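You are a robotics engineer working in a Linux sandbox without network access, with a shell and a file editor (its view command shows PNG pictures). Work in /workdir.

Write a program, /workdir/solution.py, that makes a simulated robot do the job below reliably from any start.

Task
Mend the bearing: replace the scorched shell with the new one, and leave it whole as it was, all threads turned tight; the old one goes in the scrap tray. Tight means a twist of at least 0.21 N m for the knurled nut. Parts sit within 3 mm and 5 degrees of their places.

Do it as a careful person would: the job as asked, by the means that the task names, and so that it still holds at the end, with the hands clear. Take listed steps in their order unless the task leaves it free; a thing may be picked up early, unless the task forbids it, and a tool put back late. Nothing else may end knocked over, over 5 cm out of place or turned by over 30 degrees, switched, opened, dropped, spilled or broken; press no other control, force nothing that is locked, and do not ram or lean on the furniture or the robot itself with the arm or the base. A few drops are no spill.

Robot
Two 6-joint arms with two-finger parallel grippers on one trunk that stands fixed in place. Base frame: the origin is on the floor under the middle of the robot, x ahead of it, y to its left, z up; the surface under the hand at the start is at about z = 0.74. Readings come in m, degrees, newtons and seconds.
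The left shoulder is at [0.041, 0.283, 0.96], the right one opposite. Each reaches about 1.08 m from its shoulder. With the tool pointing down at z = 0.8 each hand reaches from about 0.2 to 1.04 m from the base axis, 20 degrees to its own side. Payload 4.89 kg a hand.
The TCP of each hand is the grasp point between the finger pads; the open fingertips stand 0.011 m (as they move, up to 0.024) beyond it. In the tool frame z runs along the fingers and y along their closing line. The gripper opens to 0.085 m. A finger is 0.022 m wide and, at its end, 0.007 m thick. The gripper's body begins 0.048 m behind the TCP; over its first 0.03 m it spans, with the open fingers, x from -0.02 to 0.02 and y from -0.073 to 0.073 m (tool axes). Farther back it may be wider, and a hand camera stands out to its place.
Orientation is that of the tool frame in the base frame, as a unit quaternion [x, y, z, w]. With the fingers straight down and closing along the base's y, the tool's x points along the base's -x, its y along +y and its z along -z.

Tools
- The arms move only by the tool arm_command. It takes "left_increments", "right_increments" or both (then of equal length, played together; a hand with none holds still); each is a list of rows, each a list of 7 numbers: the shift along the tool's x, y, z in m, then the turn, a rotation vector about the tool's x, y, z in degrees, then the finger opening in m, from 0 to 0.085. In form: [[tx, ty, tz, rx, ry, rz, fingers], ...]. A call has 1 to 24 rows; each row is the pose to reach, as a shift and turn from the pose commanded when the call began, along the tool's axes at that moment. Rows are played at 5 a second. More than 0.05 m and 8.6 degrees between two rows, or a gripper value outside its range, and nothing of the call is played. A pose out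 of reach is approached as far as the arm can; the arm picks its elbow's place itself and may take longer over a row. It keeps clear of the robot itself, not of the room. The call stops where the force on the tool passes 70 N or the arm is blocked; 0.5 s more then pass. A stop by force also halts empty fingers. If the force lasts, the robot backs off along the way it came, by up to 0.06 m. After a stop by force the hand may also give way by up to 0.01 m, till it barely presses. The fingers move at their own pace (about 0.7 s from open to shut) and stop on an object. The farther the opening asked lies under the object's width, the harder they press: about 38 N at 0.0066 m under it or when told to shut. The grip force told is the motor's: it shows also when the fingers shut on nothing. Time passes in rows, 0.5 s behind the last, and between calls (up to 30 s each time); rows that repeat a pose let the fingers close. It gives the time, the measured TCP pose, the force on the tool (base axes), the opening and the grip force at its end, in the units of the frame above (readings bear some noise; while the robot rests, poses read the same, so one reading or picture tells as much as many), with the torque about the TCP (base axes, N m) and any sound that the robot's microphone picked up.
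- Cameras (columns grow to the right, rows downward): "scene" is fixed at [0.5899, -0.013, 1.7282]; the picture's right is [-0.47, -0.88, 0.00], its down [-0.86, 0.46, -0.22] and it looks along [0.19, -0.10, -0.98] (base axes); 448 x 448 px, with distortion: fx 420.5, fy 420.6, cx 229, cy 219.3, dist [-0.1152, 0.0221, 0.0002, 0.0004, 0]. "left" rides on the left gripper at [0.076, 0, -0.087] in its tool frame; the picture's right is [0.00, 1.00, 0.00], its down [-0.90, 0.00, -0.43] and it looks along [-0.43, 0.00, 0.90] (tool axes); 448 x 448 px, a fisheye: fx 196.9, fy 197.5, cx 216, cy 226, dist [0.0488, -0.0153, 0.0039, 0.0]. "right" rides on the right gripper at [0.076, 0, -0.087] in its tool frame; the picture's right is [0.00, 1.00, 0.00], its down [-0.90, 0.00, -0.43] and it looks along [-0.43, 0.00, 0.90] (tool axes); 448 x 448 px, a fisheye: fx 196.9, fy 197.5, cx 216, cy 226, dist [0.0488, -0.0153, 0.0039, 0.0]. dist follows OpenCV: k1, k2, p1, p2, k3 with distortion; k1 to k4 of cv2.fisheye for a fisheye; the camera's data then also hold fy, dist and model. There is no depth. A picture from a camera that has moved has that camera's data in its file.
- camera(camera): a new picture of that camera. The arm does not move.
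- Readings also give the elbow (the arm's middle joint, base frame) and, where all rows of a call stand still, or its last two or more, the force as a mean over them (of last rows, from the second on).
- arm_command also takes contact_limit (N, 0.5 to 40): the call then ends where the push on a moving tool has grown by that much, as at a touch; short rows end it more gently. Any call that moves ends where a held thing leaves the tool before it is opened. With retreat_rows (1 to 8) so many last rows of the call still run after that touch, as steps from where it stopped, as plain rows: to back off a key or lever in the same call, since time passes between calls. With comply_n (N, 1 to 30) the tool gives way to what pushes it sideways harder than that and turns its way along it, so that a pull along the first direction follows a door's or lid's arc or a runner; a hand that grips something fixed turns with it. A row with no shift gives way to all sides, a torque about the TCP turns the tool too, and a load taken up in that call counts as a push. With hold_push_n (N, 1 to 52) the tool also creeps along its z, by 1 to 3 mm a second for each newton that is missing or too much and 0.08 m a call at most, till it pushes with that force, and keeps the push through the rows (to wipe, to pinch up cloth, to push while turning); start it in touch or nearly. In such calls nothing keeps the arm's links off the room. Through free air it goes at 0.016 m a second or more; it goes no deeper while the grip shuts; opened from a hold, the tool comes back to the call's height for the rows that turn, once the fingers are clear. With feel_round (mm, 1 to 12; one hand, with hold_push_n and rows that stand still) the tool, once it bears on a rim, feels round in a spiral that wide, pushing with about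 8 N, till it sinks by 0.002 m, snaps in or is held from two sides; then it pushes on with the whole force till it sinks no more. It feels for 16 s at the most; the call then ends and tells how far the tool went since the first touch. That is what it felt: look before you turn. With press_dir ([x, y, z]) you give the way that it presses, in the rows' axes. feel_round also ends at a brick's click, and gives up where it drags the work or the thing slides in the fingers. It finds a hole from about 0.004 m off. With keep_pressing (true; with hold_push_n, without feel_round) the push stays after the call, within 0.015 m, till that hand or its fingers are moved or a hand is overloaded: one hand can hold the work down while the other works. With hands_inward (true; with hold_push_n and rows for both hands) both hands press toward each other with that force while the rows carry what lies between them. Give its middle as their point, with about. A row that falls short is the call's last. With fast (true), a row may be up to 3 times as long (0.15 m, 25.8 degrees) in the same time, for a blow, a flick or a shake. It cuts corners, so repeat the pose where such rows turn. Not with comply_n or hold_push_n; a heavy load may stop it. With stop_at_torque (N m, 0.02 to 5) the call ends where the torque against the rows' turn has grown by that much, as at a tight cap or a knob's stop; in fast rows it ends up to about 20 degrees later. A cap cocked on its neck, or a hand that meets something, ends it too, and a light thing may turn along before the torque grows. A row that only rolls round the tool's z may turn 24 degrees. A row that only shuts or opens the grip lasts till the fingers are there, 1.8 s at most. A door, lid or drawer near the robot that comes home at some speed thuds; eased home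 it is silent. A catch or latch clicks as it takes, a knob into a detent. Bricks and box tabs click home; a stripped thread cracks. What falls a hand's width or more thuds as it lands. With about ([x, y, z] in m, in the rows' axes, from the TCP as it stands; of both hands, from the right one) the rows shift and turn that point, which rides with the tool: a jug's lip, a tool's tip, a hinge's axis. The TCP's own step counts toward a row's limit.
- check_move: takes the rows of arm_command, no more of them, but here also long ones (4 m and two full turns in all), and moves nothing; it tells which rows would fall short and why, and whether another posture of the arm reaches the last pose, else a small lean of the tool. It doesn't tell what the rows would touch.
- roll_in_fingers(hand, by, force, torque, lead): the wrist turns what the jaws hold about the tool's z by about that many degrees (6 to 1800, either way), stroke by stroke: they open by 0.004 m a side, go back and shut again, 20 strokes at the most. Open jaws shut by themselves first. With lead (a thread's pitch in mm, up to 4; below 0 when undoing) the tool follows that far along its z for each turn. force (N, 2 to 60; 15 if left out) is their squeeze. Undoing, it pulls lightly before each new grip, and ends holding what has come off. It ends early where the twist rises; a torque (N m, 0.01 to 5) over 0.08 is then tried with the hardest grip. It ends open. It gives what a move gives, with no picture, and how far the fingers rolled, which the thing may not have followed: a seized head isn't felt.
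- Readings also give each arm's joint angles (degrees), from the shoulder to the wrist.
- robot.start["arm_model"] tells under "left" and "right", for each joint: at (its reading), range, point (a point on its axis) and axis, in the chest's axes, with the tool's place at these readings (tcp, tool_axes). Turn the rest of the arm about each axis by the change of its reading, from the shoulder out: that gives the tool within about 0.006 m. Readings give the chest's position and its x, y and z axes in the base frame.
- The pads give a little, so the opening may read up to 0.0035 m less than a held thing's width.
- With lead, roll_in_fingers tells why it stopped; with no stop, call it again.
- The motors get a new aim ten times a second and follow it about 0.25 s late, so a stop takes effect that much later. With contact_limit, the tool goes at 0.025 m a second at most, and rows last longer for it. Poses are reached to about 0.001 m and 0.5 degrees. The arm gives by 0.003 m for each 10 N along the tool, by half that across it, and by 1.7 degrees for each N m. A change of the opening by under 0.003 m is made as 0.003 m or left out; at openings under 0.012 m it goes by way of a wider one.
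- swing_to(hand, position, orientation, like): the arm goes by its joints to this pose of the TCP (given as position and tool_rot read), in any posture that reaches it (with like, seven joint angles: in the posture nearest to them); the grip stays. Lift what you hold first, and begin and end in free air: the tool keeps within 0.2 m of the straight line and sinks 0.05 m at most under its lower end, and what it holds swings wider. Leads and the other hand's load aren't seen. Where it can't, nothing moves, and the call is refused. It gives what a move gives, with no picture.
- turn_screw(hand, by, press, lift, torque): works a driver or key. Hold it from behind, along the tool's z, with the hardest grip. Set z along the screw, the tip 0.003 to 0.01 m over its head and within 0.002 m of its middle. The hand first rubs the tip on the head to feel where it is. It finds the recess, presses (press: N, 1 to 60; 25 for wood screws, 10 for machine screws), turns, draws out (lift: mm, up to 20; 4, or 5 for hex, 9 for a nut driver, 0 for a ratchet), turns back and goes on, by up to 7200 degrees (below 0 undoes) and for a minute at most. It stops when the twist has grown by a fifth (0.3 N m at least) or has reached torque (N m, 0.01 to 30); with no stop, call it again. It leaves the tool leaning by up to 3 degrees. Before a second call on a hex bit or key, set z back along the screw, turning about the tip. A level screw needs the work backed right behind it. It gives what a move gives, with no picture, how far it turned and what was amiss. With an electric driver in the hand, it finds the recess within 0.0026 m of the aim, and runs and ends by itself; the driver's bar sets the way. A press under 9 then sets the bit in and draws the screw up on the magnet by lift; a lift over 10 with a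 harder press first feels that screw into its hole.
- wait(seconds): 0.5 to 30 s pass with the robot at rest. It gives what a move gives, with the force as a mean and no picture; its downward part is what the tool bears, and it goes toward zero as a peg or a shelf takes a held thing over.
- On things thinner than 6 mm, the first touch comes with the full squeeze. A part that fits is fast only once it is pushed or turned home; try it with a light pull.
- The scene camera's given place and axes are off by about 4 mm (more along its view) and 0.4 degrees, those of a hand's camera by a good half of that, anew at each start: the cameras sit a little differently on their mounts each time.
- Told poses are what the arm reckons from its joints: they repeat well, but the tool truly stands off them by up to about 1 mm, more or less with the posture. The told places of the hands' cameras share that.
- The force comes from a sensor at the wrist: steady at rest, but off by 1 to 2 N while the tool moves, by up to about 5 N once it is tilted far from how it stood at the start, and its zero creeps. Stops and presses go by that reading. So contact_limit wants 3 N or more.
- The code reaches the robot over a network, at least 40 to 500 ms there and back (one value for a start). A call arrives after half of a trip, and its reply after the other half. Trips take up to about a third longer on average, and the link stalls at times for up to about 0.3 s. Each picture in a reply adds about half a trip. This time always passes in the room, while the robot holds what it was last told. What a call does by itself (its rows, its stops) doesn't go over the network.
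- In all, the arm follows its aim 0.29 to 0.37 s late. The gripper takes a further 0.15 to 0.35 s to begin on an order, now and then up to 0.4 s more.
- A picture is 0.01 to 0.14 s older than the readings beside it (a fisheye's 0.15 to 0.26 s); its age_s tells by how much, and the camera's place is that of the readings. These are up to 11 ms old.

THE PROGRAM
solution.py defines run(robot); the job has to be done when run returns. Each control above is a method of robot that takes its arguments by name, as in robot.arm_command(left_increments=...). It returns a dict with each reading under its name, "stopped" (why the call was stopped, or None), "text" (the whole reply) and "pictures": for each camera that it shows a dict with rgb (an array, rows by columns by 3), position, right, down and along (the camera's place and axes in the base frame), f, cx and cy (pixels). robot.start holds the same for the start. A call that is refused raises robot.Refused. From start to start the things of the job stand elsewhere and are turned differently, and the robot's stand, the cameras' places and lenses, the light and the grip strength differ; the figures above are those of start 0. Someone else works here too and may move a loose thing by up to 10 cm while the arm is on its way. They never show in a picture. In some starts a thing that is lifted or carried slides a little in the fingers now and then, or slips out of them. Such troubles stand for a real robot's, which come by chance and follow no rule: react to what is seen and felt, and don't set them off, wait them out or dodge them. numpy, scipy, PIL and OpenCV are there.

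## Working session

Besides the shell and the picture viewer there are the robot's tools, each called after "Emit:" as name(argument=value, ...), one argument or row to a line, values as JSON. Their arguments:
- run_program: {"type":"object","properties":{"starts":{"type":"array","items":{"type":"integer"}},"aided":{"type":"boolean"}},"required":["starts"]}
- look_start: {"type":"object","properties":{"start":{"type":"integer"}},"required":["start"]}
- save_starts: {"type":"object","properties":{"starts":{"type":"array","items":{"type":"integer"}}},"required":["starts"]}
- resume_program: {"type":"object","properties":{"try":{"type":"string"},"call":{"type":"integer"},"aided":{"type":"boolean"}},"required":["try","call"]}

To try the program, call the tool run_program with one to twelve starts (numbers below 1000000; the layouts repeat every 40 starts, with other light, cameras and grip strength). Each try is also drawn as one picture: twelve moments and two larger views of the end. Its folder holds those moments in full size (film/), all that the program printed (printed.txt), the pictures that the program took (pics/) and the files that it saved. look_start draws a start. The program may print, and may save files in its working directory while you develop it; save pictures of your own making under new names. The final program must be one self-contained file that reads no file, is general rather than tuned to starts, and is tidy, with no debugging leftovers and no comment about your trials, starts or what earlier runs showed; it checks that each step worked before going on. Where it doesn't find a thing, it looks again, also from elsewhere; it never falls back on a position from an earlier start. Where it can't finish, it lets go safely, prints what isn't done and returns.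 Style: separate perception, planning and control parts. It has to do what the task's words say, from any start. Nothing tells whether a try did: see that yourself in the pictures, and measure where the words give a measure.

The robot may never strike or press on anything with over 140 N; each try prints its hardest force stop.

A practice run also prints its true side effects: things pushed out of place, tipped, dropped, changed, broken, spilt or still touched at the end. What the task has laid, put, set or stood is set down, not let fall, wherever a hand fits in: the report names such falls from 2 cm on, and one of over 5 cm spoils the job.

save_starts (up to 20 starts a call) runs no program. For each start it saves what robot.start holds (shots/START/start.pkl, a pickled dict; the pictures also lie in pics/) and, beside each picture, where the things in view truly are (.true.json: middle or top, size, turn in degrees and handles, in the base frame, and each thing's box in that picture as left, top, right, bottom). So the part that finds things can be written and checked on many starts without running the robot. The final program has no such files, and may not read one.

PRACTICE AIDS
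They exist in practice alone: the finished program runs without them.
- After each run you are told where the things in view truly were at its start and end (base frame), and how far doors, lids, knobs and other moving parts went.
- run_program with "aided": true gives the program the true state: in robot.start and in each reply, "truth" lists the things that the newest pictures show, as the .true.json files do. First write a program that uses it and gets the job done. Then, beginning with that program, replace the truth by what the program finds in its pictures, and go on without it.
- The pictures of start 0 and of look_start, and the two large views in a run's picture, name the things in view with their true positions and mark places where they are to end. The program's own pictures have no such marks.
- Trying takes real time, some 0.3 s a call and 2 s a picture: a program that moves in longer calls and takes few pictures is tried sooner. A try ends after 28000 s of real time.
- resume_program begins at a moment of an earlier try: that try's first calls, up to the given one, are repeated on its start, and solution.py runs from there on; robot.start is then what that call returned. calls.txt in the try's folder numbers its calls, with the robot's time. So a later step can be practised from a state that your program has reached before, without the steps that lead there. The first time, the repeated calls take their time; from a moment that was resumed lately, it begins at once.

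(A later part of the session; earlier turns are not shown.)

```bash
cd /workdir && sed -n 274,480p runs/012_start13/trace.txt | cut -c1-230
```

```text
Done: put the scorched shell in the scrap tray.
    #215 504.1 l n7 [756.3 -25.7 869.8] h60.1 l0.3 j6 83 F[-1.2, -0.3, 0.1] Mz0.00 w85.1 g0   
  view 19 (#217) left
  sighting new shell 0.83L mid [738.2, -58.9, 754.4] h144 l0 ['[0.737, -0.059, 0.754] y-36 t0'] next ['0.50'] (0.2s)
  transfer left new shell None (0.0s)
  transfer left new shell cost 1.6 w50 take [726.2 -75.6 765.5] h54.5 l0.0 put [721.0 65.0 740.2] h180.0 l0.0 (3.1s)
    #218 510.9 l n2 [726.4 -76.0 870.3] h54.6 l0.3 j6 82 F[-0.5, 0.2, 0.5] Mz-0.01 w85.1 g0   
    #219 512.9 l n2 [726.7 -75.9 809.8] h54.6 l0.1 j6 82 F[-0.8, 0.0, 0.8] Mz0.00 w63.2 g0   
    #220 515.6 l n9 [726.4 -76.1 765.1] h54.6 l0.1 j6 82 F[-0.7, -0.4, 1.4] Mz0.01 w63.2 g0 {'contact': 5.0}  
    #221 517.4 l n1 [726.5 -76.2 765.4] h54.6 l0.1 j6 82 F[-0.5, -0.6, 1.3] Mz-0.01 w50.0 g37   
    #222 519.6 l n6 [726.7 -76.2 814.9] h54.6 l0.0 j6 82 F[-1.1, 0.0, -1.7] Mz-0.03 w50.0 g37   
    #223 521.0 l n1 [726.6 -75.9 848.4] h54.6 l0.0 j6 82 F[-0.8, 0.2, -1.5] Mz-0.02 w50.0 g37   
    #224 522.4 l n2 [723.6 -2.6 849.7] h54.6 l0.0 j6 77 F[-0.8, 0.4, -1.1] Mz-0.01 w50.0 g36   
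DROP new shell [735.5 14.2 824.4] h144.6 l0.0
    #225 523.9 l n1 [723.2 -2.5 849.6] h54.6 l0.0 j6 77 F[-0.5, 0.5, 1.0] Mz-0.02 w57.2 g0   
    #226 525.5 l n1 [723.2 -2.5 849.5] h54.6 l0.0 j6 77 F[-0.6, 0.6, 0.7] Mz-0.01 w41.2 g0   
Trying again: the new shell slipped out of the fingers.
    #228 528.3 l n2 [723.0 -2.4 895.9] h54.6 l0.0 j6 77 F[-0.3, 0.3, 0.8] Mz-0.03 w41.2 g0   
    #229 530.3 l n2 [755.2 48.8 896.6] h59.7 l0.0 j6 78 F[-1.2, -0.1, 0.9] Mz-0.02 w85.1 g0   
  view 20 (#231) left
  sighting new shell 0.60F mid [682.4, 93.9, 764.7] h122 l131 ['[0.681, 0.096, 0.754] y127 t180'] next ['0.60'] (1.8s)
    #232 535.8 l n3 [702.7 127.6 896.2] h59.7 l0.3 j6 73 F[-0.8, 0.0, -0.1] Mz-0.01 w85.1 g0   
    #233 537.0 l n1 [702.2 128.5 869.9] h59.7 l0.0 j6 73 F[-1.0, -0.2, 1.5] Mz0.00 w85.1 g0   
  view 21 (#235) left
  joint fit 0.79
  joint fit 0.50
  joint fit 0.46
  joint fit 0.42
  joint fit 0.36
  joint fit 0.58
  joint fit 0.78
  joint fit 0.45
  joint fit 0.55
  joint fit 0.44
  sighting new shell 0.79L mid [681.6, 96.2, 754.4] h127 l180 ['[0.681, 0.096, 0.754] y127 t180'] next ['0.54'] (1.8s)
  transfer left new shell None (0.0s)
  transfer left new shell None (1.1s)
  transfer right new shell None (0.6s)
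  transfer left new shell cost 1.0 w45 take [667.3 115.3 764.9] h126.8 l45.0 put [708.6 -77.1 765.0] h-178.9 l90.0 (2.1s)
    #236 548.5 l n11 [648.7 140.3 818.1] h127.0 l45.1 j6 138 F[0.0, -0.8, 0.0] Mz0.05 w85.1 g0   
    #237 550.4 l n1 [648.3 141.0 796.2] h126.9 l44.9 j6 138 F[-0.8, -0.7, 0.2] Mz0.13 w58.3 g0   
    #238 553.1 l n9 [667.6 115.4 765.4] h126.9 l44.9 j6 141 F[-0.9, -0.4, 0.6] Mz0.12 w58.3 g0 {'contact': 5.0}  
    #239 555.5 l n1 [667.6 115.6 765.4] h126.9 l44.9 j6 141 F[-0.7, -0.2, 0.7] Mz0.08 w44.5 g36   
    #240 557.8 l n6 [667.6 114.9 815.1] h127.0 l44.8 j6 141 F[-0.4, -0.1, -2.0] Mz0.04 w44.5 g36   
    #241 559.1 l n2 [667.5 115.0 868.1] h127.0 l44.8 j6 141 F[-1.0, -0.6, -1.9] Mz0.11 w44.5 g36   
    #242 563.6 l n17 [711.5 -75.1 868.2] h30.3 l44.9 j6 62 F[-0.5, -0.5, -2.8] Mz-0.04 w44.5 g36   
    #243 564.8 l n1 [711.7 -75.2 834.1] h29.7 l45.3 j6 61 F[-0.5, -0.3, -2.8] Mz-0.04 w44.5 g36   
    #244 569.0 l n21 [712.2 -75.3 794.8] h29.7 l45.3 j6 61 F[0.0, -0.4, -0.9] Mz0.02 w44.5 g36 {'contact': 5.0} stopped in row 16 (left hand): CONTACT; the commanded  
    #245 570.5 l n1 [712.1 -75.4 794.8] h29.7 l45.3 j6 61 F[0.2, -0.7, -0.7] Mz0.03 w58.0 g0   
    #246 572.2 l n3 [684.2 -90.8 826.6] h30.1 l44.9 j6 64 F[-0.3, 0.0, -1.3] Mz-0.06 w58.0 g0   
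    #247 573.8 l n2 [684.3 -90.9 870.6] h30.0 l44.8 j6 64 F[-0.1, -1.5, -0.7] Mz0.07 w58.0 g0   
    #248 576.0 l n6 [754.9 -49.9 871.2] h30.1 l0.3 j6 55 F[-0.4, 0.2, 0.8] Mz-0.02 w85.1 g0   
  view 22 (#250) left
  sighting new shell 0.79L mid [723.7, -69.7, 765.0] h39 l90 ['[0.722, -0.07, 0.765] y30 t90'] next ['0.56'] (0.9s)
  transfer left new shell None (0.0s)
  transfer left new shell None (1.3s)
  transfer right new shell None (0.5s)
  transfer left new shell cost 0.6 w45 take [725.5 -68.7 778.7] h29.9 l0.0 put [708.6 -77.1 765.0] h-178.9 l90.0 (3.0s)
    #251 585.7 l n1 [725.3 -68.5 869.0] h30.1 l0.3 j6 57 F[-0.4, 0.3, 0.4] Mz0.00 w85.1 g0   
    #252 587.6 l n2 [725.8 -68.5 823.6] h29.5 l0.3 j6 57 F[-0.8, 0.2, 0.6] Mz0.01 w58.0 g0   
    #253 590.4 l n9 [725.0 -68.7 778.8] h29.5 l0.4 j6 57 F[-0.7, 0.5, 0.6] Mz-0.01 w58.0 g0 {'contact': 5.0}  
    #254 592.7 l n1 [725.4 -68.8 779.2] h30.1 l0.3 j6 57 F[-0.1, 0.6, 1.0] Mz0.01 w44.8 g36   
    #255 594.8 l n6 [725.5 -68.7 828.5] h30.1 l0.4 j6 57 F[-0.6, -0.3, -1.7] Mz-0.02 w44.8 g37   
    #256 596.0 l n1 [725.2 -68.5 843.9] h30.1 l0.4 j6 57 F[-0.4, 0.4, -1.6] Mz-0.03 w44.8 g37   
    #257 597.2 l n1 [723.2 -68.9 844.5] h30.1 l0.2 j6 57 F[-0.6, -0.4, -1.6] Mz-0.02 w44.8 g36   
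    #258 598.4 l n1 [722.9 -68.8 824.0] h30.1 l0.2 j6 57 F[-0.6, 0.3, -0.9] Mz0.00 w44.8 g37   
    #259 602.9 l n21 [722.4 -69.4 779.1] h30.1 l0.2 j6 57 F[-1.0, -0.1, -0.1] Mz0.00 w44.8 g37 {'contact': 5.0} stopped in row 18 (left hand): CONTACT; the commanded  
    #260 604.7 l n1 [722.5 -69.4 779.3] h30.1 l0.2 j6 57 F[-0.7, 0.2, 1.2] Mz0.00 w58.3 g0   
    #261 606.3 l n3 [722.7 -69.0 823.6] h30.1 l0.2 j6 57 F[-0.3, -0.6, 0.9] Mz-0.02 w58.3 g0   
    #262 607.6 l n2 [722.3 -69.0 870.3] h30.1 l0.2 j6 57 F[-0.1, 0.7, 0.7] Mz-0.02 w58.3 g0   
    #263 609.4 l n1 [755.7 -49.9 870.3] h29.5 l0.2 j6 54 F[-0.8, 0.5, 0.4] Mz-0.01 w85.1 g0   
  view 23 (#265) left
  sighting new shell 0.80L mid [721.1, -71.1, 765.0] h41 l90 ['[0.72, -0.071, 0.765] y30 t90'] next ['0.53'] (1.4s)
  transfer left new shell None (0.0s)
  transfer left new shell None (1.1s)
  transfer right new shell None (0.7s)
  transfer left new shell cost 0.6 w45 take [722.9 -70.0 778.7] h29.9 l0.0 put [708.6 -77.1 765.0] h-178.9 l90.0 (3.3s)
    #266 619.9 l n1 [722.5 -70.2 869.8] h29.5 l0.3 j6 57 F[-0.2, 0.1, 0.7] Mz-0.03 w85.1 g0   
    #267 621.9 l n2 [722.8 -70.3 823.7] h30.1 l0.3 j6 57 F[-0.3, 0.1, 1.5] Mz0.01 w58.3 g0   
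    #268 624.8 l n10 [722.8 -70.3 779.0] h30.1 l0.4 j6 57 F[-0.4, -0.2, 1.0] Mz0.01 w58.3 g0 {'contact': 5.0}  
    #269 627.1 l n1 [722.7 -70.2 779.0] h30.1 l0.3 j6 57 F[0.3, 0.3, 1.0] Mz0.01 w44.8 g37   
    #270 629.3 l n6 [723.4 -69.8 828.5] h30.1 l0.3 j6 57 F[-0.3, 0.1, -1.9] Mz-0.01 w44.8 g36   
    #271 630.5 l n1 [723.7 -70.0 843.5] h30.1 l0.3 j6 57 F[-1.1, 0.4, -0.9] Mz-0.02 w44.8 g36   
    #272 631.6 l n1 [723.3 -69.1 843.9] h30.1 l0.3 j6 57 F[-0.2, 0.1, -1.8] Mz-0.01 w44.8 g36   
    #273 632.9 l n1 [722.9 -69.5 824.3] h30.1 l0.3 j6 57 F[-0.6, 0.6, -1.6] Mz0.00 w44.8 g37   
    #274 637.4 l n21 [722.6 -69.3 779.0] h30.1 l0.3 j6 57 F[-1.2, 0.1, -1.6] Mz0.00 w44.8 g37 {'contact': 5.0} stopped in row 18 (left hand): CONTACT; the commanded  
    #275 639.0 l n1 [722.7 -69.4 779.3] h30.1 l0.4 j6 57 F[-0.6, 0.2, 0.8] Mz-0.01 w58.3 g0   
    #276 640.6 l n3 [722.7 -68.7 824.2] h29.7 l0.3 j6 57 F[-0.4, 0.1, 0.2] Mz-0.03 w58.3 g0   
    #277 642.1 l n2 [722.7 -69.5 869.7] h29.5 l0.3 j6 57 F[-0.3, 0.0, 0.3] Mz-0.02 w58.3 g0   
    #278 643.8 l n1 [755.3 -50.5 870.1] h30.1 l0.3 j6 55 F[-1.1, -0.1, 1.0] Mz-0.01 w85.1 g0   
  view 24 (#280) left
  sighting new shell 0.77L mid [721.8, -71.3, 765.0] h50 l90 ['[0.721, -0.071, 0.765] y30 t90'] next ['0.57'] (1.0s)
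  transfer left new shell None (0.0s)
  transfer left new shell None (0.8s)
  transfer right new shell None (0.6s)
  transfer left new shell cost 0.6 w45 take [723.6 -70.3 778.7] h30.0 l0.0 put [708.6 -77.1 765.0] h-178.9 l90.0 (2.7s)
    #281 652.7 l n1 [723.7 -69.8 869.6] h30.1 l0.2 j6 57 F[-0.6, -0.3, 0.3] Mz-0.02 w85.1 g0   
    #282 654.6 l n2 [724.2 -70.8 824.0] h30.1 l0.3 j6 57 F[-0.8, -0.1, 0.5] Mz0.00 w58.3 g0   
    #283 657.6 l n10 [723.7 -70.7 778.8] h30.1 l0.3 j6 57 F[-0.7, 0.6, 0.3] Mz0.00 w58.3 g0 {'contact': 5.0}  
    #284 660.0 l n1 [723.7 -70.7 779.0] h30.1 l0.3 j6 57 F[-1.0, 0.8, 0.8] Mz0.01 w44.8 g37   
    #285 662.1 l n6 [723.5 -70.6 828.6] h30.1 l0.3 j6 57 F[-0.2, -0.1, -2.0] Mz-0.02 w44.8 g36   
    #286 663.4 l n1 [723.5 -70.6 843.3] h30.1 l0.3 j6 57 F[-0.3, 0.0, -1.8] Mz-0.02 w44.8 g37   
    #287 664.6 l n1 [723.2 -68.2 843.7] h30.1 l0.3 j6 57 F[-0.5, -0.3, -0.7] Mz-0.01 w44.8 g36   
    #288 665.8 l n1 [723.4 -68.7 824.3] h30.1 l0.2 j6 57 F[-0.6, 0.6, -1.3] Mz0.00 w44.8 g37   
    #289 670.3 l n21 [722.9 -68.5 779.1] h30.1 l0.3 j6 57 F[-0.6, 0.2, -1.0] Mz0.01 w44.8 g36 {'contact': 5.0} stopped in row 18 (left hand): CONTACT; the commanded  
    #290 671.9 l n1 [723.0 -68.6 779.3] h30.1 l0.3 j6 57 F[-0.7, 0.2, 0.5] Mz0.00 w58.3 g0   
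    #291 673.4 l n3 [722.7 -68.8 824.5] h30.1 l0.2 j6 57 F[-0.1, -0.3, 0.7] Mz-0.02 w58.3 g0   
    #292 674.8 l n2 [722.1 -68.6 869.8] h30.1 l0.2 j6 57 F[-0.5, -0.2, 0.0] Mz-0.02 w58.3 g0   
    #293 676.7 l n1 [755.5 -50.3 870.4] h29.7 l0.2 j6 55 F[-0.7, -0.3, 0.5] Mz-0.01 w85.1 g0   
  view 25 (#295) left
  sighting new shell 0.83L mid [721.5, -70.6, 765.0] h35 l90 ['[0.72, -0.071, 0.765] y30 t90'] next ['0.52'] (1.3s)
  transfer left new shell None (0.0s)
  transfer left new shell None (1.1s)
  transfer right new shell None (0.7s)
  transfer left new shell cost 0.6 w45 take [723.3 -69.6 778.7] h30.0 l0.0 put [708.6 -77.1 765.0] h-178.9 l90.0 (3.3s)
    #296 687.2 l n1 [723.6 -69.2 869.6] h29.7 l0.2 j6 57 F[-0.2, 0.6, 1.0] Mz-0.01 w85.1 g0   
    #297 689.2 l n2 [722.8 -69.8 823.3] h30.1 l0.0 j6 57 F[-0.9, 0.5, 1.0] Mz0.00 w58.3 g0   
    #298 692.1 l n9 [723.1 -69.7 778.7] h30.1 l0.1 j6 57 F[-0.7, 0.4, 0.9] Mz0.01 w58.3 g0 {'contact': 5.0}  
    #299 693.7 l n1 [723.1 -69.7 778.9] h30.1 l0.0 j6 57 F[-0.6, 0.8, 0.7] Mz0.01 w44.8 g37   
    #300 695.9 l n6 [723.4 -69.5 828.5] h30.1 l0.1 j6 57 F[-0.7, -0.1, -2.0] Mz-0.04 w44.8 g36   
    #301 697.0 l n1 [723.0 -69.3 843.3] h30.1 l0.1 j6 57 F[-1.0, 0.3, -1.4] Mz-0.02 w44.8 g37   
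    #302 698.1 l n1 [723.0 -69.3 843.3] h30.1 l0.0 j6 57 F[-0.9, 0.2, -1.4] Mz-0.01 w44.8 g37   
    #303 699.3 l n1 [723.1 -69.2 824.1] h30.1 l0.0 j6 57 F[-0.6, -0.6, -1.3] Mz0.01 w44.8 g36   
    #304 703.9 l n21 [722.9 -69.4 778.9] h30.1 l0.1 j6 57 F[-0.3, 0.2, 1.1] Mz0.01 w44.8 g36 {'contact': 5.0} stopped in row 18 (left hand): CONTACT; the commanded  
    #305 705.5 l n1 [722.9 -69.4 778.9] h30.1 l0.1 j6 57 F[-0.2, 0.3, 0.9] Mz0.01 w58.3 g0   
    #306 707.0 l n3 [723.1 -69.5 823.6] h30.1 l0.1 j6 57 F[-0.2, -0.1, 0.3] Mz-0.01 w58.3 g0   
    #307 708.5 l n2 [722.5 -69.0 870.1] h30.1 l0.0 j6 57 F[-0.4, 0.1, 0.7] Mz-0.01 w58.3 g0   
    #308 710.2 l n1 [755.8 -50.1 870.0] h29.5 l0.1 j6 54 F[-0.5, -0.4, 0.6] Mz0.00 w85.1 g0   
  view 26 (#310) left
  sighting new shell 0.83L mid [722.0, -71.1, 765.0] h31 l90 ['[0.721, -0.071, 0.765] y30 t90'] next ['0.51'] (1.4s)
  transfer left new shell None (0.0s)
  transfer left new shell None (1.1s)
  transfer right new shell None (0.7s)
  transfer left new shell cost 0.6 w45 take [723.8 -70.1 778.7] h29.9 l0.0 put [708.6 -77.1 765.0] h-178.9 l90.0 (2.9s)
    #311 720.5 l n1 [723.8 -70.1 869.8] h29.5 l0.2 j6 57 F[-0.4, 0.2, 0.1] Mz0.00 w85.1 g0   
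    #312 721.9 l n2 [723.6 -69.9 823.9] h30.0 l0.1 j6 57 F[-0.1, 0.5, 0.8] Mz0.02 w58.3 g0   
    #313 725.0 l n10 [723.5 -70.0 779.1] h30.0 l0.1 j6 57 F[-1.1, 0.2, 1.3] Mz0.01 w58.3 g0 {'contact': 5.0}  
    #314 726.8 l n1 [723.5 -70.0 778.9] h30.0 l0.1 j6 57 F[-0.3, 0.4, 1.6] Mz-0.01 w44.8 g36   
    #315 729.0 l n6 [723.3 -70.0 828.6] h30.0 l0.1 j6 57 F[-0.7, 0.6, -1.7] Mz-0.02 w44.8 g37   
    #316 730.2 l n1 [723.4 -70.0 843.3] h30.0 l0.1 j6 57 F[-0.5, -0.2, -2.2] Mz-0.01 w44.8 g37   
    #317 731.3 l n1 [723.2 -68.9 843.9] h30.0 l0.1 j6 57 F[-0.4, 0.2, -1.8] Mz-0.01 w44.8 g37   
    #318 732.4 l n1 [723.5 -69.2 823.5] h30.0 l0.1 j6 57 F[-0.6, -0.2, -1.2] Mz0.01 w44.8 g36   
    #319 736.8 l n20 [722.9 -69.2 778.9] h30.0 l0.1 j6 57 F[-0.5, -0.4, -1.1] Mz0.02 w44.8 g37 {'contact': 5.0} stopped in row 18 (left hand): CONTACT; the commanded  
    #320 738.5 l n1 [722.9 -69.2 779.1] h30.0 l0.1 j6 57 F[-0.5, -0.4, 0.8] Mz0.00 w58.3 g0   
    #321 740.2 l n4 [722.8 -69.3 824.0] h30.0 l0.1 j6 57 F[-1.1, 0.0, 0.8] Mz-0.03 w58.3 g0   
    #322 741.7 l n2 [722.6 -69.0 869.5] h30.0 l0.1 j6 57 F[-0.1, 0.2, 0.2] Mz-0.02 w58.3 g0   
    #323 743.5 l n1 [755.7 -49.8 870.1] h30.0 l0.1 j6 55 F[-0.6, -0.1, 0.4] Mz0.00 w85.1 g0   
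  view 27 (#325) left
  sighting new shell 0.84L mid [721.6, -71.0, 765.0] h33 l90 ['[0.721, -0.071, 0.765] y30 t90'] next ['0.52'] (1.0s)
  transfer left new shell None (0.0s)
  transfer left new shell None (0.8s)
  transfer right new shell None (0.6s)
  transfer left new shell cost 0.6 w45 take [723.4 -69.9 778.7] h30.1 l0.0 put [708.6 -77.1 765.0] h-178.9 l90.0 (3.1s)
    #326 753.0 l n1 [724.0 -69.7 869.8] h30.1 l0.3 j6 57 F[-0.4, 0.1, 0.8] Mz-0.01 w85.1 g0   
    #327 754.4 l n2 [723.2 -70.5 823.9] h30.1 l0.4 j6 57 F[-0.8, 0.1, 0.4] Mz0.01 w58.3 g0   
    #328 757.4 l n10 [722.9 -70.1 778.9] h30.1 l0.3 j6 57 F[-0.1, 0.0, 1.1] Mz0.01 w58.3 g0 {'contact': 5.0}  
    #329 759.7 l n1 [723.0 -70.0 779.1] h30.1 l0.1 j6 57 F[0.0, 0.2, 1.3] Mz0.02 w44.8 g36   
    #330 761.9 l n6 [723.3 -69.9 828.5] h30.1 l0.3 j6 57 F[-0.4, 0.2, -1.6] Mz-0.02 w44.8 g37   
    #331 763.1 l n1 [723.3 -70.1 843.6] h30.1 l0.2 j6 57 F[-0.3, 0.2, -1.9] Mz-0.02 w44.8 g36   
    #332 764.3 l n1 [723.3 -69.1 844.1] h30.1 l0.1 j6 57 F[-0.5, 0.6, -1.3] Mz-0.01 w44.8 g36   
    #333 765.4 l n1 [722.6 -69.4 824.1] h30.1 l0.1 j6 57 F[-0.9, 0.6, -1.3] Mz0.01 w44.8 g36   
    #334 770.0 l n21 [723.2 -69.0 779.2] h30.1 l0.2 j6 57 F[0.1, 0.2, 0.8] Mz0.00 w44.8 g36 {'contact': 5.0} stopped in row 18 (left hand): CONTACT; the commanded  
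    #335 771.6 l n1 [723.2 -69.0 779.2] h30.1 l0.1 j6 57 F[-0.3, 0.2, 0.7] Mz0.00 w58.3 g0   
    #336 773.1 l n3 [723.2 -69.0 823.8] h30.1 l0.1 j6 57 F[-0.5, 0.7, -0.3] Mz-0.02 w58.3 g0   
    #337 774.6 l n2 [722.4 -68.9 870.3] h30.1 l0.4 j6 57 F[-0.5, 0.6, 0.2] Mz-0.02 w58.3 g0   
    #338 776.4 l n1 [755.7 -50.2 870.2] h30.1 l0.3 j6 55 F[-0.7, 0.5, 0.2] Mz-0.02 w85.1 g0   
  view 28 (#340) left
  sighting new shell 0.80L mid [722.1, -70.7, 765.0] h33 l90 ['[0.721, -0.07, 0.765] y30 t90'] next ['0.50'] (1.0s)
  transfer left new shell None (0.0s)
  transfer left new shell None (0.9s)
  transfer right new shell None (0.5s)
  transfer left new shell cost 0.6 w45 take [723.9 -69.6 778.7] h30.0 l0.0 put [708.6 -77.1 765.0] h-178.9 l90.0 (2.5s)
    #341 785.1 l n1 [724.2 -69.2 870.5] h30.0 l0.0 j6 57 F[-0.2, 0.4, 0.7] Mz0.00 w85.1 g0   
    #342 787.1 l n2 [723.3 -69.3 823.7] h30.0 l0.1 j6 57 F[-0.7, 0.5, 1.4] Mz0.00 w58.3 g0   
    #343 790.0 l n10 [724.0 -69.3 778.3] h30.0 l0.2 j6 57 F[-0.3, 0.6, 1.1] Mz0.01 w58.3 g0 {'contact': 5.0}  
    #344 791.8 l n1 [724.0 -69.2 778.6] h30.0 l0.2 j6 57 F[-0.3, 0.5, 0.9] Mz0.01 w44.8 g36   
    #345 793.9 l n6 [724.1 -69.3 828.5] h30.0 l0.2 j6 57 F[-1.0, 0.5, -1.2] Mz-0.03 w44.8 g36   
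    #346 795.1 l n1 [724.0 -69.4 843.6] h30.0 l0.2 j6 57 F[-0.3, 0.1, -1.5] Mz-0.02 w44.8 g37   
    #347 796.2 l n1 [723.3 -69.5 843.8] h30.0 l0.4 j6 57 F[-0.8, 0.2, -1.1] Mz-0.02 w44.8 g37   
    #348 797.4 l n1 [723.1 -69.2 823.5] h30.0 l0.4 j6 57 F[-0.8, 0.0, -0.9] Mz0.00 w44.8 g36   
    #349 801.9 l n20 [722.8 -68.9 779.0] h30.0 l0.4 j6 57 F[0.0, 0.2, -0.1] Mz0.01 w44.8 g36 {'contact': 5.0} stopped in row 18 (left hand): CONTACT; the commanded  
    #350 803.4 l n1 [722.9 -68.9 779.2] h30.0 l0.4 j6 57 F[0.1, -0.2, 1.6] Mz0.01 w58.3 g0   
    #351 804.9 l n3 [723.4 -69.2 823.9] h30.0 l0.4 j6 57 F[-0.8, 0.1, 0.0] Mz-0.02 w58.3 g0   
    #352 806.4 l n2 [722.9 -69.0 869.8] h30.0 l0.4 j6 57 F[-0.9, 0.0, -0.1] Mz-0.03 w58.3 g0   
    #353 808.2 l n1 [755.5 -49.9 869.8] h30.0 l0.2 j6 55 F[-1.0, -0.1, 0.2] Mz-0.01 w85.1 g0   
  view 29 (#355) left
  sighting new shell 0.85L mid [721.5, -71.1, 765.0] h22 l90 ['[0.72, -0.071, 0.765] y30 t90'] next ['0.51'] (1.1s)
  transfer left new shell None (0.0s)
  transfer left new shell None (0.8s)
  transfer right new shell None (0.6s)
  transfer left new shell cost 0.6 w45 take [723.3 -70.1 778.7] h30.0 l0.0 put [708.6 -77.1 765.0] h-178.9 l90.0 (2.7s)
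    #356 817.3 l n1 [723.3 -70.1 869.9] h30.0 l0.2 j6 57 F[-0.6, -0.5, 0.1] Mz0.00 w85.1 g0   
    #357 818.7 l n2 [723.1 -70.2 824.0] h30.0 l0.2 j6 57 F[-1.2, 0.1, 0.5] Mz0.00 w58.3 g0   
    #358 821.6 l n10 [723.1 -70.2 778.8] h30.0 l0.2 j6 57 F[-0.4, -0.3, 0.8] Mz0.01 w58.3 g0 {'contact': 5.0}  
    #359 823.4 l n1 [723.2 -70.0 779.3] h30.0 l0.3 j6 57 F[-0.5, 0.3, 0.6] Mz0.01 w44.8 g37   
    #360 825.5 l n6 [723.0 -70.2 828.5] h30.0 l0.3 j6 57 F[-0.1, 0.1, -2.0] Mz-0.03 w44.5 g37   
    #361 827.0 l n1 [723.0 -69.9 844.0] h30.0 l0.3 j6 57 F[-1.0, 0.5, 0.6] Mz-0.03 w36.4 g0  stopped in row 1 (left hand): the held thing left the tool; the commanded pose is now the measured o 
Trying again: the new shell slipped out of the fingers.
    #362 828.5 l n2 [722.7 -69.7 899.3] h30.0 l0.3 j6 57 F[-1.0, 0.3, 0.3] Mz-0.01 w36.4 g0   
    #363 830.2 l n1 [755.9 -50.5 898.8] h30.0 l0.3 j6 55 F[-0.9, 0.2, 0.1] Mz-0.01 w85.1 g0   
  view 30 (#365) left
  sighting new shell 0.69F mid [748.7, -109.6, 770.7] h127 l102 ['[0.748, -0.109, 0.77] y-52 t102'] next ['0.67'] (2.5s)
    #366 838.3 l n12 [728.6 -75.2 899.2] h119.8 l0.3 j6 147 F[-0.4, 0.6, 0.3] Mz-0.01 w85.1 g0   
  view 31 (#368) left
  joint fit 0.69
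  joint fit 0.32
  joint fit 0.28
```

```bash
cd /workdir && sed -n 480,600p runs/012_start13/trace.txt | grep -v "joint fit" | cut -c1-230
```

```text
  sighting new shell 0.65F mid [748.7, -109.5, 770.7] h127 l102 ['[0.748, -0.109, 0.77] y-52 t102'] next ['0.49'] (2.7s)
  transfer left new shell None (0.0s)
  transfer left new shell None (0.6s)
  transfer right new shell None (0.5s)
  transfer left new shell None (0.7s)
  transfer right new shell None (0.5s)
  transfer left new shell cost 1.5 w50 take [745.5 -98.9 804.5] h33.1 l20.9 put [708.6 -77.1 762.5] h-60.0 l90.0 (3.1s)
    #369 853.3 l n11 [745.4 -83.3 881.7] h33.0 l21.0 j6 58 F[-0.8, 0.4, 1.0] Mz0.05 w85.1 g0   
    #370 855.0 l n1 [745.5 -82.1 846.5] h32.8 l21.0 j6 58 F[-0.8, 0.0, 0.7] Mz0.05 w63.2 g0   
    #371 858.1 l n10 [745.3 -99.0 804.1] h32.8 l21.0 j6 59 F[-0.7, -0.1, 0.9] Mz0.05 w63.2 g0 {'contact': 5.0}  
    #372 859.8 l n1 [745.4 -98.7 804.2] h33.4 l21.0 j6 59 F[-0.6, 1.1, 0.6] Mz0.06 w50.0 g37   
    #373 862.0 l n6 [745.6 -99.0 853.9] h33.4 l21.0 j6 59 F[-0.9, 0.3, -1.7] Mz0.04 w50.0 g37   
    #374 863.2 l n1 [745.2 -99.2 868.6] h33.4 l21.0 j6 59 F[-0.9, 0.0, -1.9] Mz0.04 w50.0 g37   
    #375 864.8 l n3 [717.8 -71.8 869.9] h29.9 l0.2 j6 57 F[-0.5, 0.3, -1.6] Mz0.00 w50.0 g37   
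    #376 866.1 l n1 [718.3 -72.2 842.7] h29.9 l0.1 j6 57 F[-0.9, 0.1, -1.2] Mz0.01 w50.0 g37   
    #377 870.5 l n20 [718.0 -71.8 798.4] h29.9 l0.0 j6 57 F[-0.8, 0.0, -1.3] Mz0.01 w50.0 g37 {'contact': 5.0} stopped in row 17 (left hand): CONTACT; the commanded  
    #378 872.1 l n1 [718.0 -71.8 798.6] h29.9 l0.1 j6 57 F[-1.0, -0.5, 0.7] Mz0.01 w63.2 g0   
    #379 873.8 l n4 [717.9 -71.8 843.4] h29.9 l0.1 j6 57 F[-0.5, 0.1, 0.4] Mz-0.02 w63.2 g0   
    #380 875.1 l n1 [717.7 -71.6 870.5] h29.9 l0.1 j6 57 F[-0.5, 0.6, 0.3] Mz-0.02 w63.2 g0   
    #381 877.0 l n2 [755.6 -50.2 869.4] h29.9 l0.1 j6 55 F[-0.9, 0.1, 0.2] Mz-0.01 w85.1 g0   
  view 32 (#383) left
  sighting new shell 0.90L mid [721.9, -70.5, 762.5] h120 l90 ['[0.721, -0.07, 0.762] y-60 t90'] next ['0.45'] (1.4s)
  transfer left new shell None (0.0s)
  transfer left new shell None (0.7s)
  transfer right new shell None (0.4s)
  transfer left new shell None (0.6s)
  transfer right new shell None (0.5s)
  transfer left new shell cost 1.5 w50 take [718.7 -72.4 797.9] h30.0 l0.0 put [708.6 -77.1 762.5] h-60.0 l90.0 (3.1s)
    #384 888.7 l n2 [718.3 -72.7 870.5] h29.9 l0.1 j6 57 F[-0.4, 0.2, -0.2] Mz-0.02 w85.1 g0   
    #385 890.5 l n1 [718.9 -72.6 842.9] h29.9 l0.2 j6 57 F[-0.5, 0.1, 1.0] Mz-0.01 w63.2 g0   
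    #386 893.4 l n10 [718.7 -72.0 798.1] h29.9 l0.2 j6 57 F[-0.2, -0.3, 1.1] Mz0.01 w63.2 g0 {'contact': 5.0}  
    #387 895.0 l n1 [718.6 -71.8 798.2] h29.9 l0.2 j6 57 F[-0.8, 0.5, 1.1] Mz0.01 w50.0 g37   
    #388 897.3 l n6 [718.4 -72.0 847.5] h29.9 l0.2 j6 57 F[-1.0, 0.0, -2.0] Mz-0.02 w50.0 g36   
    #389 898.5 l n1 [718.3 -71.9 842.8] h29.9 l0.2 j6 57 F[-0.4, -0.2, -1.6] Mz0.00 w50.0 g36   
    #390 903.0 l n21 [718.1 -72.1 798.3] h29.9 l0.2 j6 57 F[-0.6, 0.4, -0.4] Mz0.00 w50.0 g36 {'contact': 5.0} stopped in row 18 (left hand): CONTACT; the commanded  
    #391 904.6 l n1 [718.2 -72.2 798.5] h29.9 l0.2 j6 57 F[-0.7, 0.4, 0.9] Mz0.00 w63.2 g0   
    #392 906.2 l n3 [718.1 -72.1 843.2] h29.9 l0.2 j6 57 F[-0.7, -0.2, -0.2] Mz-0.04 w63.2 g0   
    #393 907.4 l n1 [717.8 -71.9 869.4] h29.9 l0.2 j6 57 F[-1.1, 0.2, 0.6] Mz-0.03 w63.2 g0   
    #394 909.4 l n2 [755.8 -50.0 870.2] h30.4 l0.2 j6 55 F[-1.4, 0.3, 0.5] Mz-0.02 w85.1 g0   
  view 33 (#396) left
  sighting new shell 0.88L mid [721.9, -71.0, 762.5] h119 l90 ['[0.721, -0.071, 0.762] y-60 t90'] next ['0.45'] (1.4s)
  transfer left new shell None (0.0s)
  transfer left new shell None (0.7s)
  transfer right new shell None (0.3s)
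  transfer left new shell None (0.6s)
  transfer right new shell None (0.4s)
  transfer left new shell cost 1.5 w50 take [718.6 -72.8 762.7] h29.5 l0.0 put [708.6 -77.1 762.5] h-60.0 l90.0 (2.8s)
    #397 920.7 l n2 [719.0 -73.1 870.2] h29.4 l0.3 j6 57 F[-0.4, 0.7, 0.7] Mz-0.02 w85.1 g0   
    #398 922.7 l n2 [718.4 -72.3 807.3] h29.4 l0.3 j6 57 F[-0.6, 0.1, 0.4] Mz0.00 w63.2 g0   
    #399 925.5 l n9 [718.9 -73.0 762.9] h29.4 l0.3 j6 57 F[-0.8, 0.0, 0.8] Mz0.00 w63.2 g0 {'contact': 5.0}  
    #400 927.3 l n1 [718.9 -73.1 764.5] h29.4 l0.1 j6 57 F[-1.1, 0.9, 3.8] Mz-0.02 w47.2 g26   
    #401 929.4 l n6 [718.6 -72.7 812.7] h29.4 l0.3 j6 57 F[-0.5, 0.1, -2.0] Mz-0.02 w47.2 g25   
    #402 930.6 l n1 [718.8 -73.0 840.8] h29.4 l0.0 j6 57 F[-0.6, -0.1, -2.2] Mz-0.03 w47.2 g26   
    #403 931.9 l n1 [717.7 -72.0 840.4] h29.9 l0.0 j6 57 F[-0.5, 0.2, -0.9] Mz-0.03 w47.2 g26   
    #404 933.0 l n1 [717.9 -72.4 808.1] h29.9 l0.0 j6 57 F[-0.7, 0.0, -0.3] Mz-0.01 w47.2 g26   
    #405 937.4 l n21 [717.6 -71.8 764.7] h29.9 l0.0 j6 57 F[-0.2, -0.6, 0.7] Mz-0.01 w47.2 g26 {'contact': 5.0} stopped in row 18 (left hand): CONTACT; the commanded  
    #406 939.0 l n1 [717.5 -71.8 764.3] h29.9 l0.0 j6 57 F[-0.7, -0.1, -0.6] Mz-0.01 w62.8 g0   
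    #407 940.6 l n3 [718.0 -71.9 809.7] h29.9 l0.0 j6 57 F[0.0, -0.2, 0.3] Mz-0.02 w63.2 g0   
    #408 942.1 l n2 [717.7 -72.1 870.0] h29.9 l0.0 j6 57 F[-0.8, 0.1, 0.4] Mz-0.04 w63.2 g0   
    #409 944.0 l n2 [755.6 -49.2 870.0] h30.4 l0.0 j6 55 F[-1.1, 0.2, 0.8] Mz0.01 w85.1 g0   
  view 34 (#411) left
  sighting new shell 0.91L mid [718.2, -65.3, 762.5] h120 l90 ['[0.717, -0.065, 0.762] y-60 t90'] next ['0.47'] (1.2s)
  transfer left new shell None (0.0s)
  transfer left new shell None (0.5s)
  transfer right new shell None (0.3s)
  transfer left new shell None (0.7s)
  transfer right new shell None (0.3s)
  transfer left new shell cost 1.5 w50 take [715.0 -67.2 797.9] h29.9 l0.0 put [708.6 -77.1 762.5] h-60.0 l90.0 (3.1s)
    #412 955.0 l n2 [714.9 -66.9 870.3] h29.9 l0.1 j6 57 F[-0.6, 0.1, 0.6] Mz-0.02 w85.1 g0   
    #413 956.8 l n1 [714.9 -67.3 842.9] h29.9 l0.1 j6 57 F[-0.6, 0.1, 1.1] Mz0.00 w63.2 g0   
    #414 959.9 l n10 [715.1 -67.4 798.0] h29.9 l0.0 j6 57 F[-1.0, 0.2, 0.9] Mz0.00 w63.2 g0 {'contact': 5.0}  
    #415 962.1 l n1 [714.9 -67.3 798.2] h30.0 l0.3 j6 57 F[-0.9, -0.3, 0.5] Mz0.00 w50.0 g36   
    #416 964.2 l n6 [714.7 -67.1 847.6] h30.0 l0.3 j6 57 F[-1.1, -0.5, -1.7] Mz-0.02 w50.0 g36   
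    #417 965.4 l n1 [717.6 -71.9 842.6] h30.0 l0.3 j6 57 F[-0.7, -0.4, -1.6] Mz-0.01 w50.0 g36   
    #418 969.9 l n21 [718.3 -72.1 798.4] h30.0 l0.5 j6 57 F[-1.0, 0.2, -1.6] Mz0.01 w50.0 g36 {'contact': 5.0} stopped in row 18 (left hand): CONTACT; the commanded  
    #419 971.4 l n1 [718.4 -72.1 798.7] h30.0 l0.5 j6 57 F[-0.9, 0.5, 0.4] Mz0.00 w63.2 g0   
    #420 973.2 l n3 [717.7 -72.0 843.2] h30.0 l0.5 j6 57 F[-0.8, -0.2, 0.5] Mz-0.03 w63.2 g0   
    #421 974.5 l n1 [717.7 -71.9 870.0] h30.0 l0.5 j6 57 F[-0.6, 0.0, 0.0] Mz-0.03 w63.2 g0   
    #422 976.4 l n2 [755.3 -50.1 870.8] h29.9 l0.3 j6 55 F[-1.2, 0.1, 0.3] Mz-0.01 w85.1 g0   
  view 35 (#424) left
  sighting new shell 0.89L mid [722.4, -71.3, 762.5] h120 l90 ['[0.721, -0.071, 0.762] y-60 t90'] next ['0.45'] (1.0s)
  transfer left new shell None (0.0s)
  transfer left new shell None (0.5s)
  transfer right new shell None (0.3s)
  transfer left new shell None (0.5s)
  transfer right new shell None (0.3s)
  transfer left new shell cost 1.5 w50 take [719.1 -73.1 797.9] h29.8 l0.0 put [708.6 -77.1 762.5] h-60.0 l90.0 (2.6s)
    #425 986.2 l n2 [718.7 -73.9 870.4] h29.9 l0.1 j6 57 F[-0.9, 0.1, 0.7] Mz-0.01 w85.1 g0   
    #426 988.0 l n1 [719.1 -72.6 843.1] h29.9 l0.2 j6 57 F[-0.8, 0.3, 1.0] Mz0.00 w63.2 g0   
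    #427 990.9 l n10 [718.9 -73.3 797.9] h29.9 l0.2 j6 57 F[-0.9, 0.4, 1.1] Mz0.00 w63.2 g0 {'contact': 5.0}  
    #428 992.7 l n1 [718.8 -73.2 798.1] h29.9 l0.2 j6 57 F[-1.2, 0.6, 1.3] Mz0.01 w50.0 g37   
    #429 994.8 l n6 [719.3 -73.2 847.4] h29.9 l0.3 j6 57 F[-0.2, 0.0, -2.0] Mz-0.03 w50.0 g37   
    #430 996.0 l n1 [717.8 -72.4 843.0] h29.9 l0.3 j6 57 F[-0.5, 0.0, -1.8] Mz-0.01 w50.0 g36   
    #431 1000.5 l n21 [718.3 -72.5 798.5] h29.9 l0.2 j6 57 F[-0.6, 0.0, -0.8] Mz0.00 w50.0 g36 {'contact': 5.0} stopped in row 18 (left hand): CONTACT; the commanded  
    #432 1002.1 l n1 [718.2 -71.9 798.5] h29.9 l0.2 j6 57 F[-1.1, 0.7, 0.3] Mz0.00 w63.2 g0   
    #433 1003.7 l n3 [717.8 -71.8 843.7] h29.9 l0.3 j6 57 F[-0.7, 0.0, 0.1] Mz-0.02 w63.2 g0   
    #434 1004.9 l n1 [717.7 -71.8 869.5] h29.9 l0.2 j6 57 F[-0.8, -0.8, -0.1] Mz-0.01 w63.2 g0   
    #435 1006.9 l n2 [755.5 -50.0 870.0] h29.9 l0.3 j6 55 F[-0.8, 0.1, 0.2] Mz-0.01 w85.1 g0   
  view 36 (#437) left
  sighting new shell 0.88L mid [721.8, -70.6, 762.5] h120 l90 ['[0.721, -0.071, 0.762] y-60 t90'] next ['0.39'] (1.2s)
  transfer left new shell None (0.0s)
  transfer left new shell None (0.5s)
  transfer right new shell None (0.4s)
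  transfer left new shell None (0.5s)
  transfer right new shell None (0.3s)
  transfer left new shell cost 1.5 w50 take [718.6 -72.5 797.9] h30.0 l0.0 put [708.6 -77.1 762.5] h-60.0 l90.0 (2.4s)
    #438 1016.6 l n2 [718.9 -72.2 870.4] h29.9 l0.2 j6 57 F[-0.3, 0.3, 1.0] Mz-0.01 w85.1 g0   
    #439 1018.4 l n1 [718.7 -72.5 842.7] h29.9 l0.3 j6 57 F[-0.7, 0.3, 0.6] Mz-0.01 w63.2 g0   
    #440 1021.1 l n9 [718.6 -72.6 798.3] h29.9 l0.2 j6 57 F[-0.4, -0.1, 0.5] Mz0.01 w63.2 g0 {'contact': 5.0}  
    #441 1022.9 l n1 [718.6 -72.6 798.3] h29.9 l0.2 j6 57 F[-0.9, -0.1, 1.2] Mz0.02 w50.0 g36   
    #442 1025.0 l n6 [718.4 -72.5 848.1] h29.9 l0.2 j6 57 F[-0.5, 0.4, -1.3] Mz-0.02 w50.0 g36   
    #443 1026.5 l n1 [718.3 -71.9 843.2] h29.9 l0.2 j6 57 F[-1.4, -0.2, -1.6] Mz0.00 w50.0 g36   
    #444 1031.0 l n21 [718.0 -72.3 798.4] h29.9 l0.2 j6 57 F[-0.5, 0.1, 0.8] Mz0.00 w50.0 g37 {'contact': 5.0} stopped in row 18 (left hand): CONTACT; the commanded  
```

```bash
cd /workdir && cat dev/base.py dev/m1.py dev/r1.py dev/r2.py dev/ed.py; ls runs/012_start13 runs/012_start13/film
```

```text
import pickle, sys, json, os, glob, time
for f in sorted(glob.glob('/workdir/src/*.py')): exec(compile(open(f).read(),f,'exec'))
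def toolpose(st,h): return pose(st[h+'_position'],Rotation.from_quat(st[h+'_tool_rot']).as_matrix())
def overlay(v,bodies,sc=4,box=(100,100,340,340),text=''):
    x0,y0,x1,y1=box
    im=cv2.resize(v.rgb[y0:y1,x0:x1,::-1].copy(),None,fx=sc,fy=sc,interpolation=cv2.INTER_CUBIC)
    for b in bodies:
        i=v.visible_edges(b,bodies); q=v.project(carry(b.place,b.shape.edges[i,:3]))
        for u,w in q: cv2.circle(im,(int((u-x0+.5)*sc*8-4),int((w-y0+.5)*sc*8-4)),int(2+1.5*sc),(0,255,0),-1,cv2.LINE_AA,3)
    cv2.putText(im,text,(4,14),0,0.45,(0,255,255),1)
    return im
def grid(ims,cols,name='view/a.png'):
    ims=list(ims)
    while len(ims)%cols: ims.append(np.zeros_like(ims[0]))
    cv2.imwrite(name,np.vstack([np.hstack(ims[i:i+cols]) for i in range(0,len(ims),cols)]))
def fmt(T): m=motion_of(T); return 'p[%.2f %.2f %.2f] r[%.2f %.2f %.2f]'%(*(m[:3]*1000),*np.degrees(m[3:]))
def start(s): return pickle.load(open(f'/workdir/shots/{s}/start.pkl','rb'))
def truth(s):
    out={}
    for c in ('scene','left','right'):
        for t in json.load(open(f'/workdir/shots/{s}/pics/000_{c}.true.json'))['things']:
            if 'centre' in t: out.setdefault(t['name'],t)
    return out

def mkview(pic,tint=None,mount=None,st=None,h=None):
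    bl=[Body(Gripper(st[h+'_width']),toolpose(st,h))] if h in('left','right') else []
    v=View(pic,table_tint(pic['rgb']) if tint is None else tint,mount or Estimate(np.eye(4)),bl); v.rgb=np.asarray(pic['rgb']); return v
exec(open('dev/base.py').read())
KINDS={'bearing':HOUSING,'scrap tray':TRAY,'parts board':BOARD,'scorched shell':OLD_SHELL,'new shell':NEW_SHELL,'cap':CAP,'first nut':NUT,'second nut':NUT}
def logview(e,of_load=False):
    bl=[]
    if e['cam']!='scene':
        tool,w,load=e['arms'][e['cam']]; bl=[Body(Gripper(w),tool)]
        if load and not of_load: bl.append(Body(KINDS[load[0]].shape,tool@inverse(load[1])))
    m=Estimate(e['mount'][0]); m.spread=e['mount'][1]
    v=View(e['pic'],e['tint'],m,bl); v.rgb=np.asarray(e['pic']['rgb']); return v
def logbodies(e,without=None):
    K=dict(KINDS)
    if e['places']['cap'] is None and e['places']['first nut'] is None and e['places']['second nut'] is None: K['bearing']=BEARING
    return [Body(K[n].shape,p) for n,p in e['places'].items() if p is not None and n!=without]
def mapim(m,bodies):
    im=np.zeros(m.evidence.shape+(3,),np.uint8)
    im[m.evidence>0]=(0,90,0); im[m.inland>0]+=np.uint8((60,0,0)); im[...,2]=np.clip(m.clutter/0.28*255,0,255)
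    im=cv2.resize(im,None,fx=2,fy=2,interpolation=0)
    px=lambda p:(int((p[1]+0.9)/0.0025),int(p[0]/0.0025))
    for b in bodies:
        for p in carry(b.place,b.shape.hull): cv2.circle(im,px(p),1,(255,255,255))
    return im[100:,100:620][::-1,::-1].copy()
if __name__=='__main__' and len(sys.argv)>1 and sys.argv[0].endswith('m1.py'):
    ims=[]
    for run in sys.argv[1:]:
        L=pickle.load(open(f'runs/{run}/log.pkl','rb')); m=TableMap()
        for k,e in enumerate(L):
            b=logbodies(e if k else L[1]); m.add(logview(e),b,e['table'])
            if k in (0,6,len(L)-1): ims.append(mapim(m,b))
    grid(ims,3)
# replay close looks from logs: python3 dev/r1.py run part view [view...]
exec(open('dev/m1.py').read().split("if __name__")[0])
run,name=sys.argv[1:3]; L=pickle.load(open(f'runs/{run}/log.pkl','rb'))
w=Workplace(); part=[p for p in w.parts if p.name==name][0]
sk=Seeker.__new__(Seeker); sk.work=w; views=[]; S=[]; ims=[]
for k in map(int,sys.argv[3:]):
    e=L[k]; w.table=e['table']; w.bearing.kind=HOUSING
    for p in w.parts: p.place=e['places'][p.name]
    v=logview(e); 
    if views and L[kp]['cam']==e['cam']: v.mount=views[-1].mount
    views.append(v); kp=k
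    pt=part.middle if not S else carry(S[0].place,part.kind.shape.middle)
    t0=time.time(); S=sk.sightings(part,views,pt,S)
    tn={'cap':'bearing cap','first nut':'knurled nut','second nut':'knurled nut'}.get(name,name)
    print(k,'%.1fs'%(time.time()-t0),[(t['centre'],t['yaw'],t['tilt']) for t in e['truth'] or [] if t['name']==tn and 'centre' in t])
    for s in S: print('   %.2f'%s.score,np.round(carry(s.place,part.kind.shape.middle)*1000,1),'h%.0f l%.0f'%(heading(s.place),lean(s.place)),s.freedom)
    c=np.clip(v.project(pt[None])[0].astype(int),70,378)
    ims.append(overlay(v,[Body(part.kind.shape,s.place) for s in S[:1]],4,(c[0]-70,c[1]-70,c[0]+70,c[1]+70),str(k)))
grid(ims,min(3,len(ims)))
exec(open('dev/m1.py').read().split("if __name__")[0])
run,name=sys.argv[1:3]; L=pickle.load(open(f'runs/{run}/log.pkl','rb')); kind=KINDS[name]; ims=[]
for k in map(int,sys.argv[3:]):
    e=L[k]; v=logview(e); known=logbodies(e,name); pt=carry(e['places'][name],kind.shape.middle)
    c=np.clip(v.project(pt[None])[0].astype(int),70,378); box=(c[0]-70,c[1]-70,c[0]+70,c[1]+70)
    ims.append(overlay(v,known,3,box,str(k)))
    m=v.masks[kind.colour]; sil=v.silhouette(known,kind.colour)
    im=np.zeros_like(v.rgb); im[m]=(255,255,255); im[m&sil]=(120,120,0); im[v.hidden]=(0,0,90)
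    for p in find_patches(v,kind,known,e['table']):
        print(k,p.centre,p.on_table); cv2.circle(im,tuple(p.centre.astype(int).tolist()),1,(255,0,0))
    v.rgb=im; ims.append(overlay(v,[],3,box))
grid(ims,4)
def sub(f,a,b):
    f='/workdir/src/'+f; s=open(f).read(); assert s.count(a)==1,(f,a,s.count(a)); open(f,'w').write(s.replace(a,b))
runs/012_start13:
calls.txt
film
film.png
log.pkl
pics
printed.txt
solution.py
trace.txt

runs/012_start13/film:
00_0s.png
01_28s.png
02_79s.png
03_115s.png
04_195s.png
05_285s.png
06_442s.png
07_609s.png
08_760s.png
09_899s.png
10_1105s.png
11_1193s.png
```

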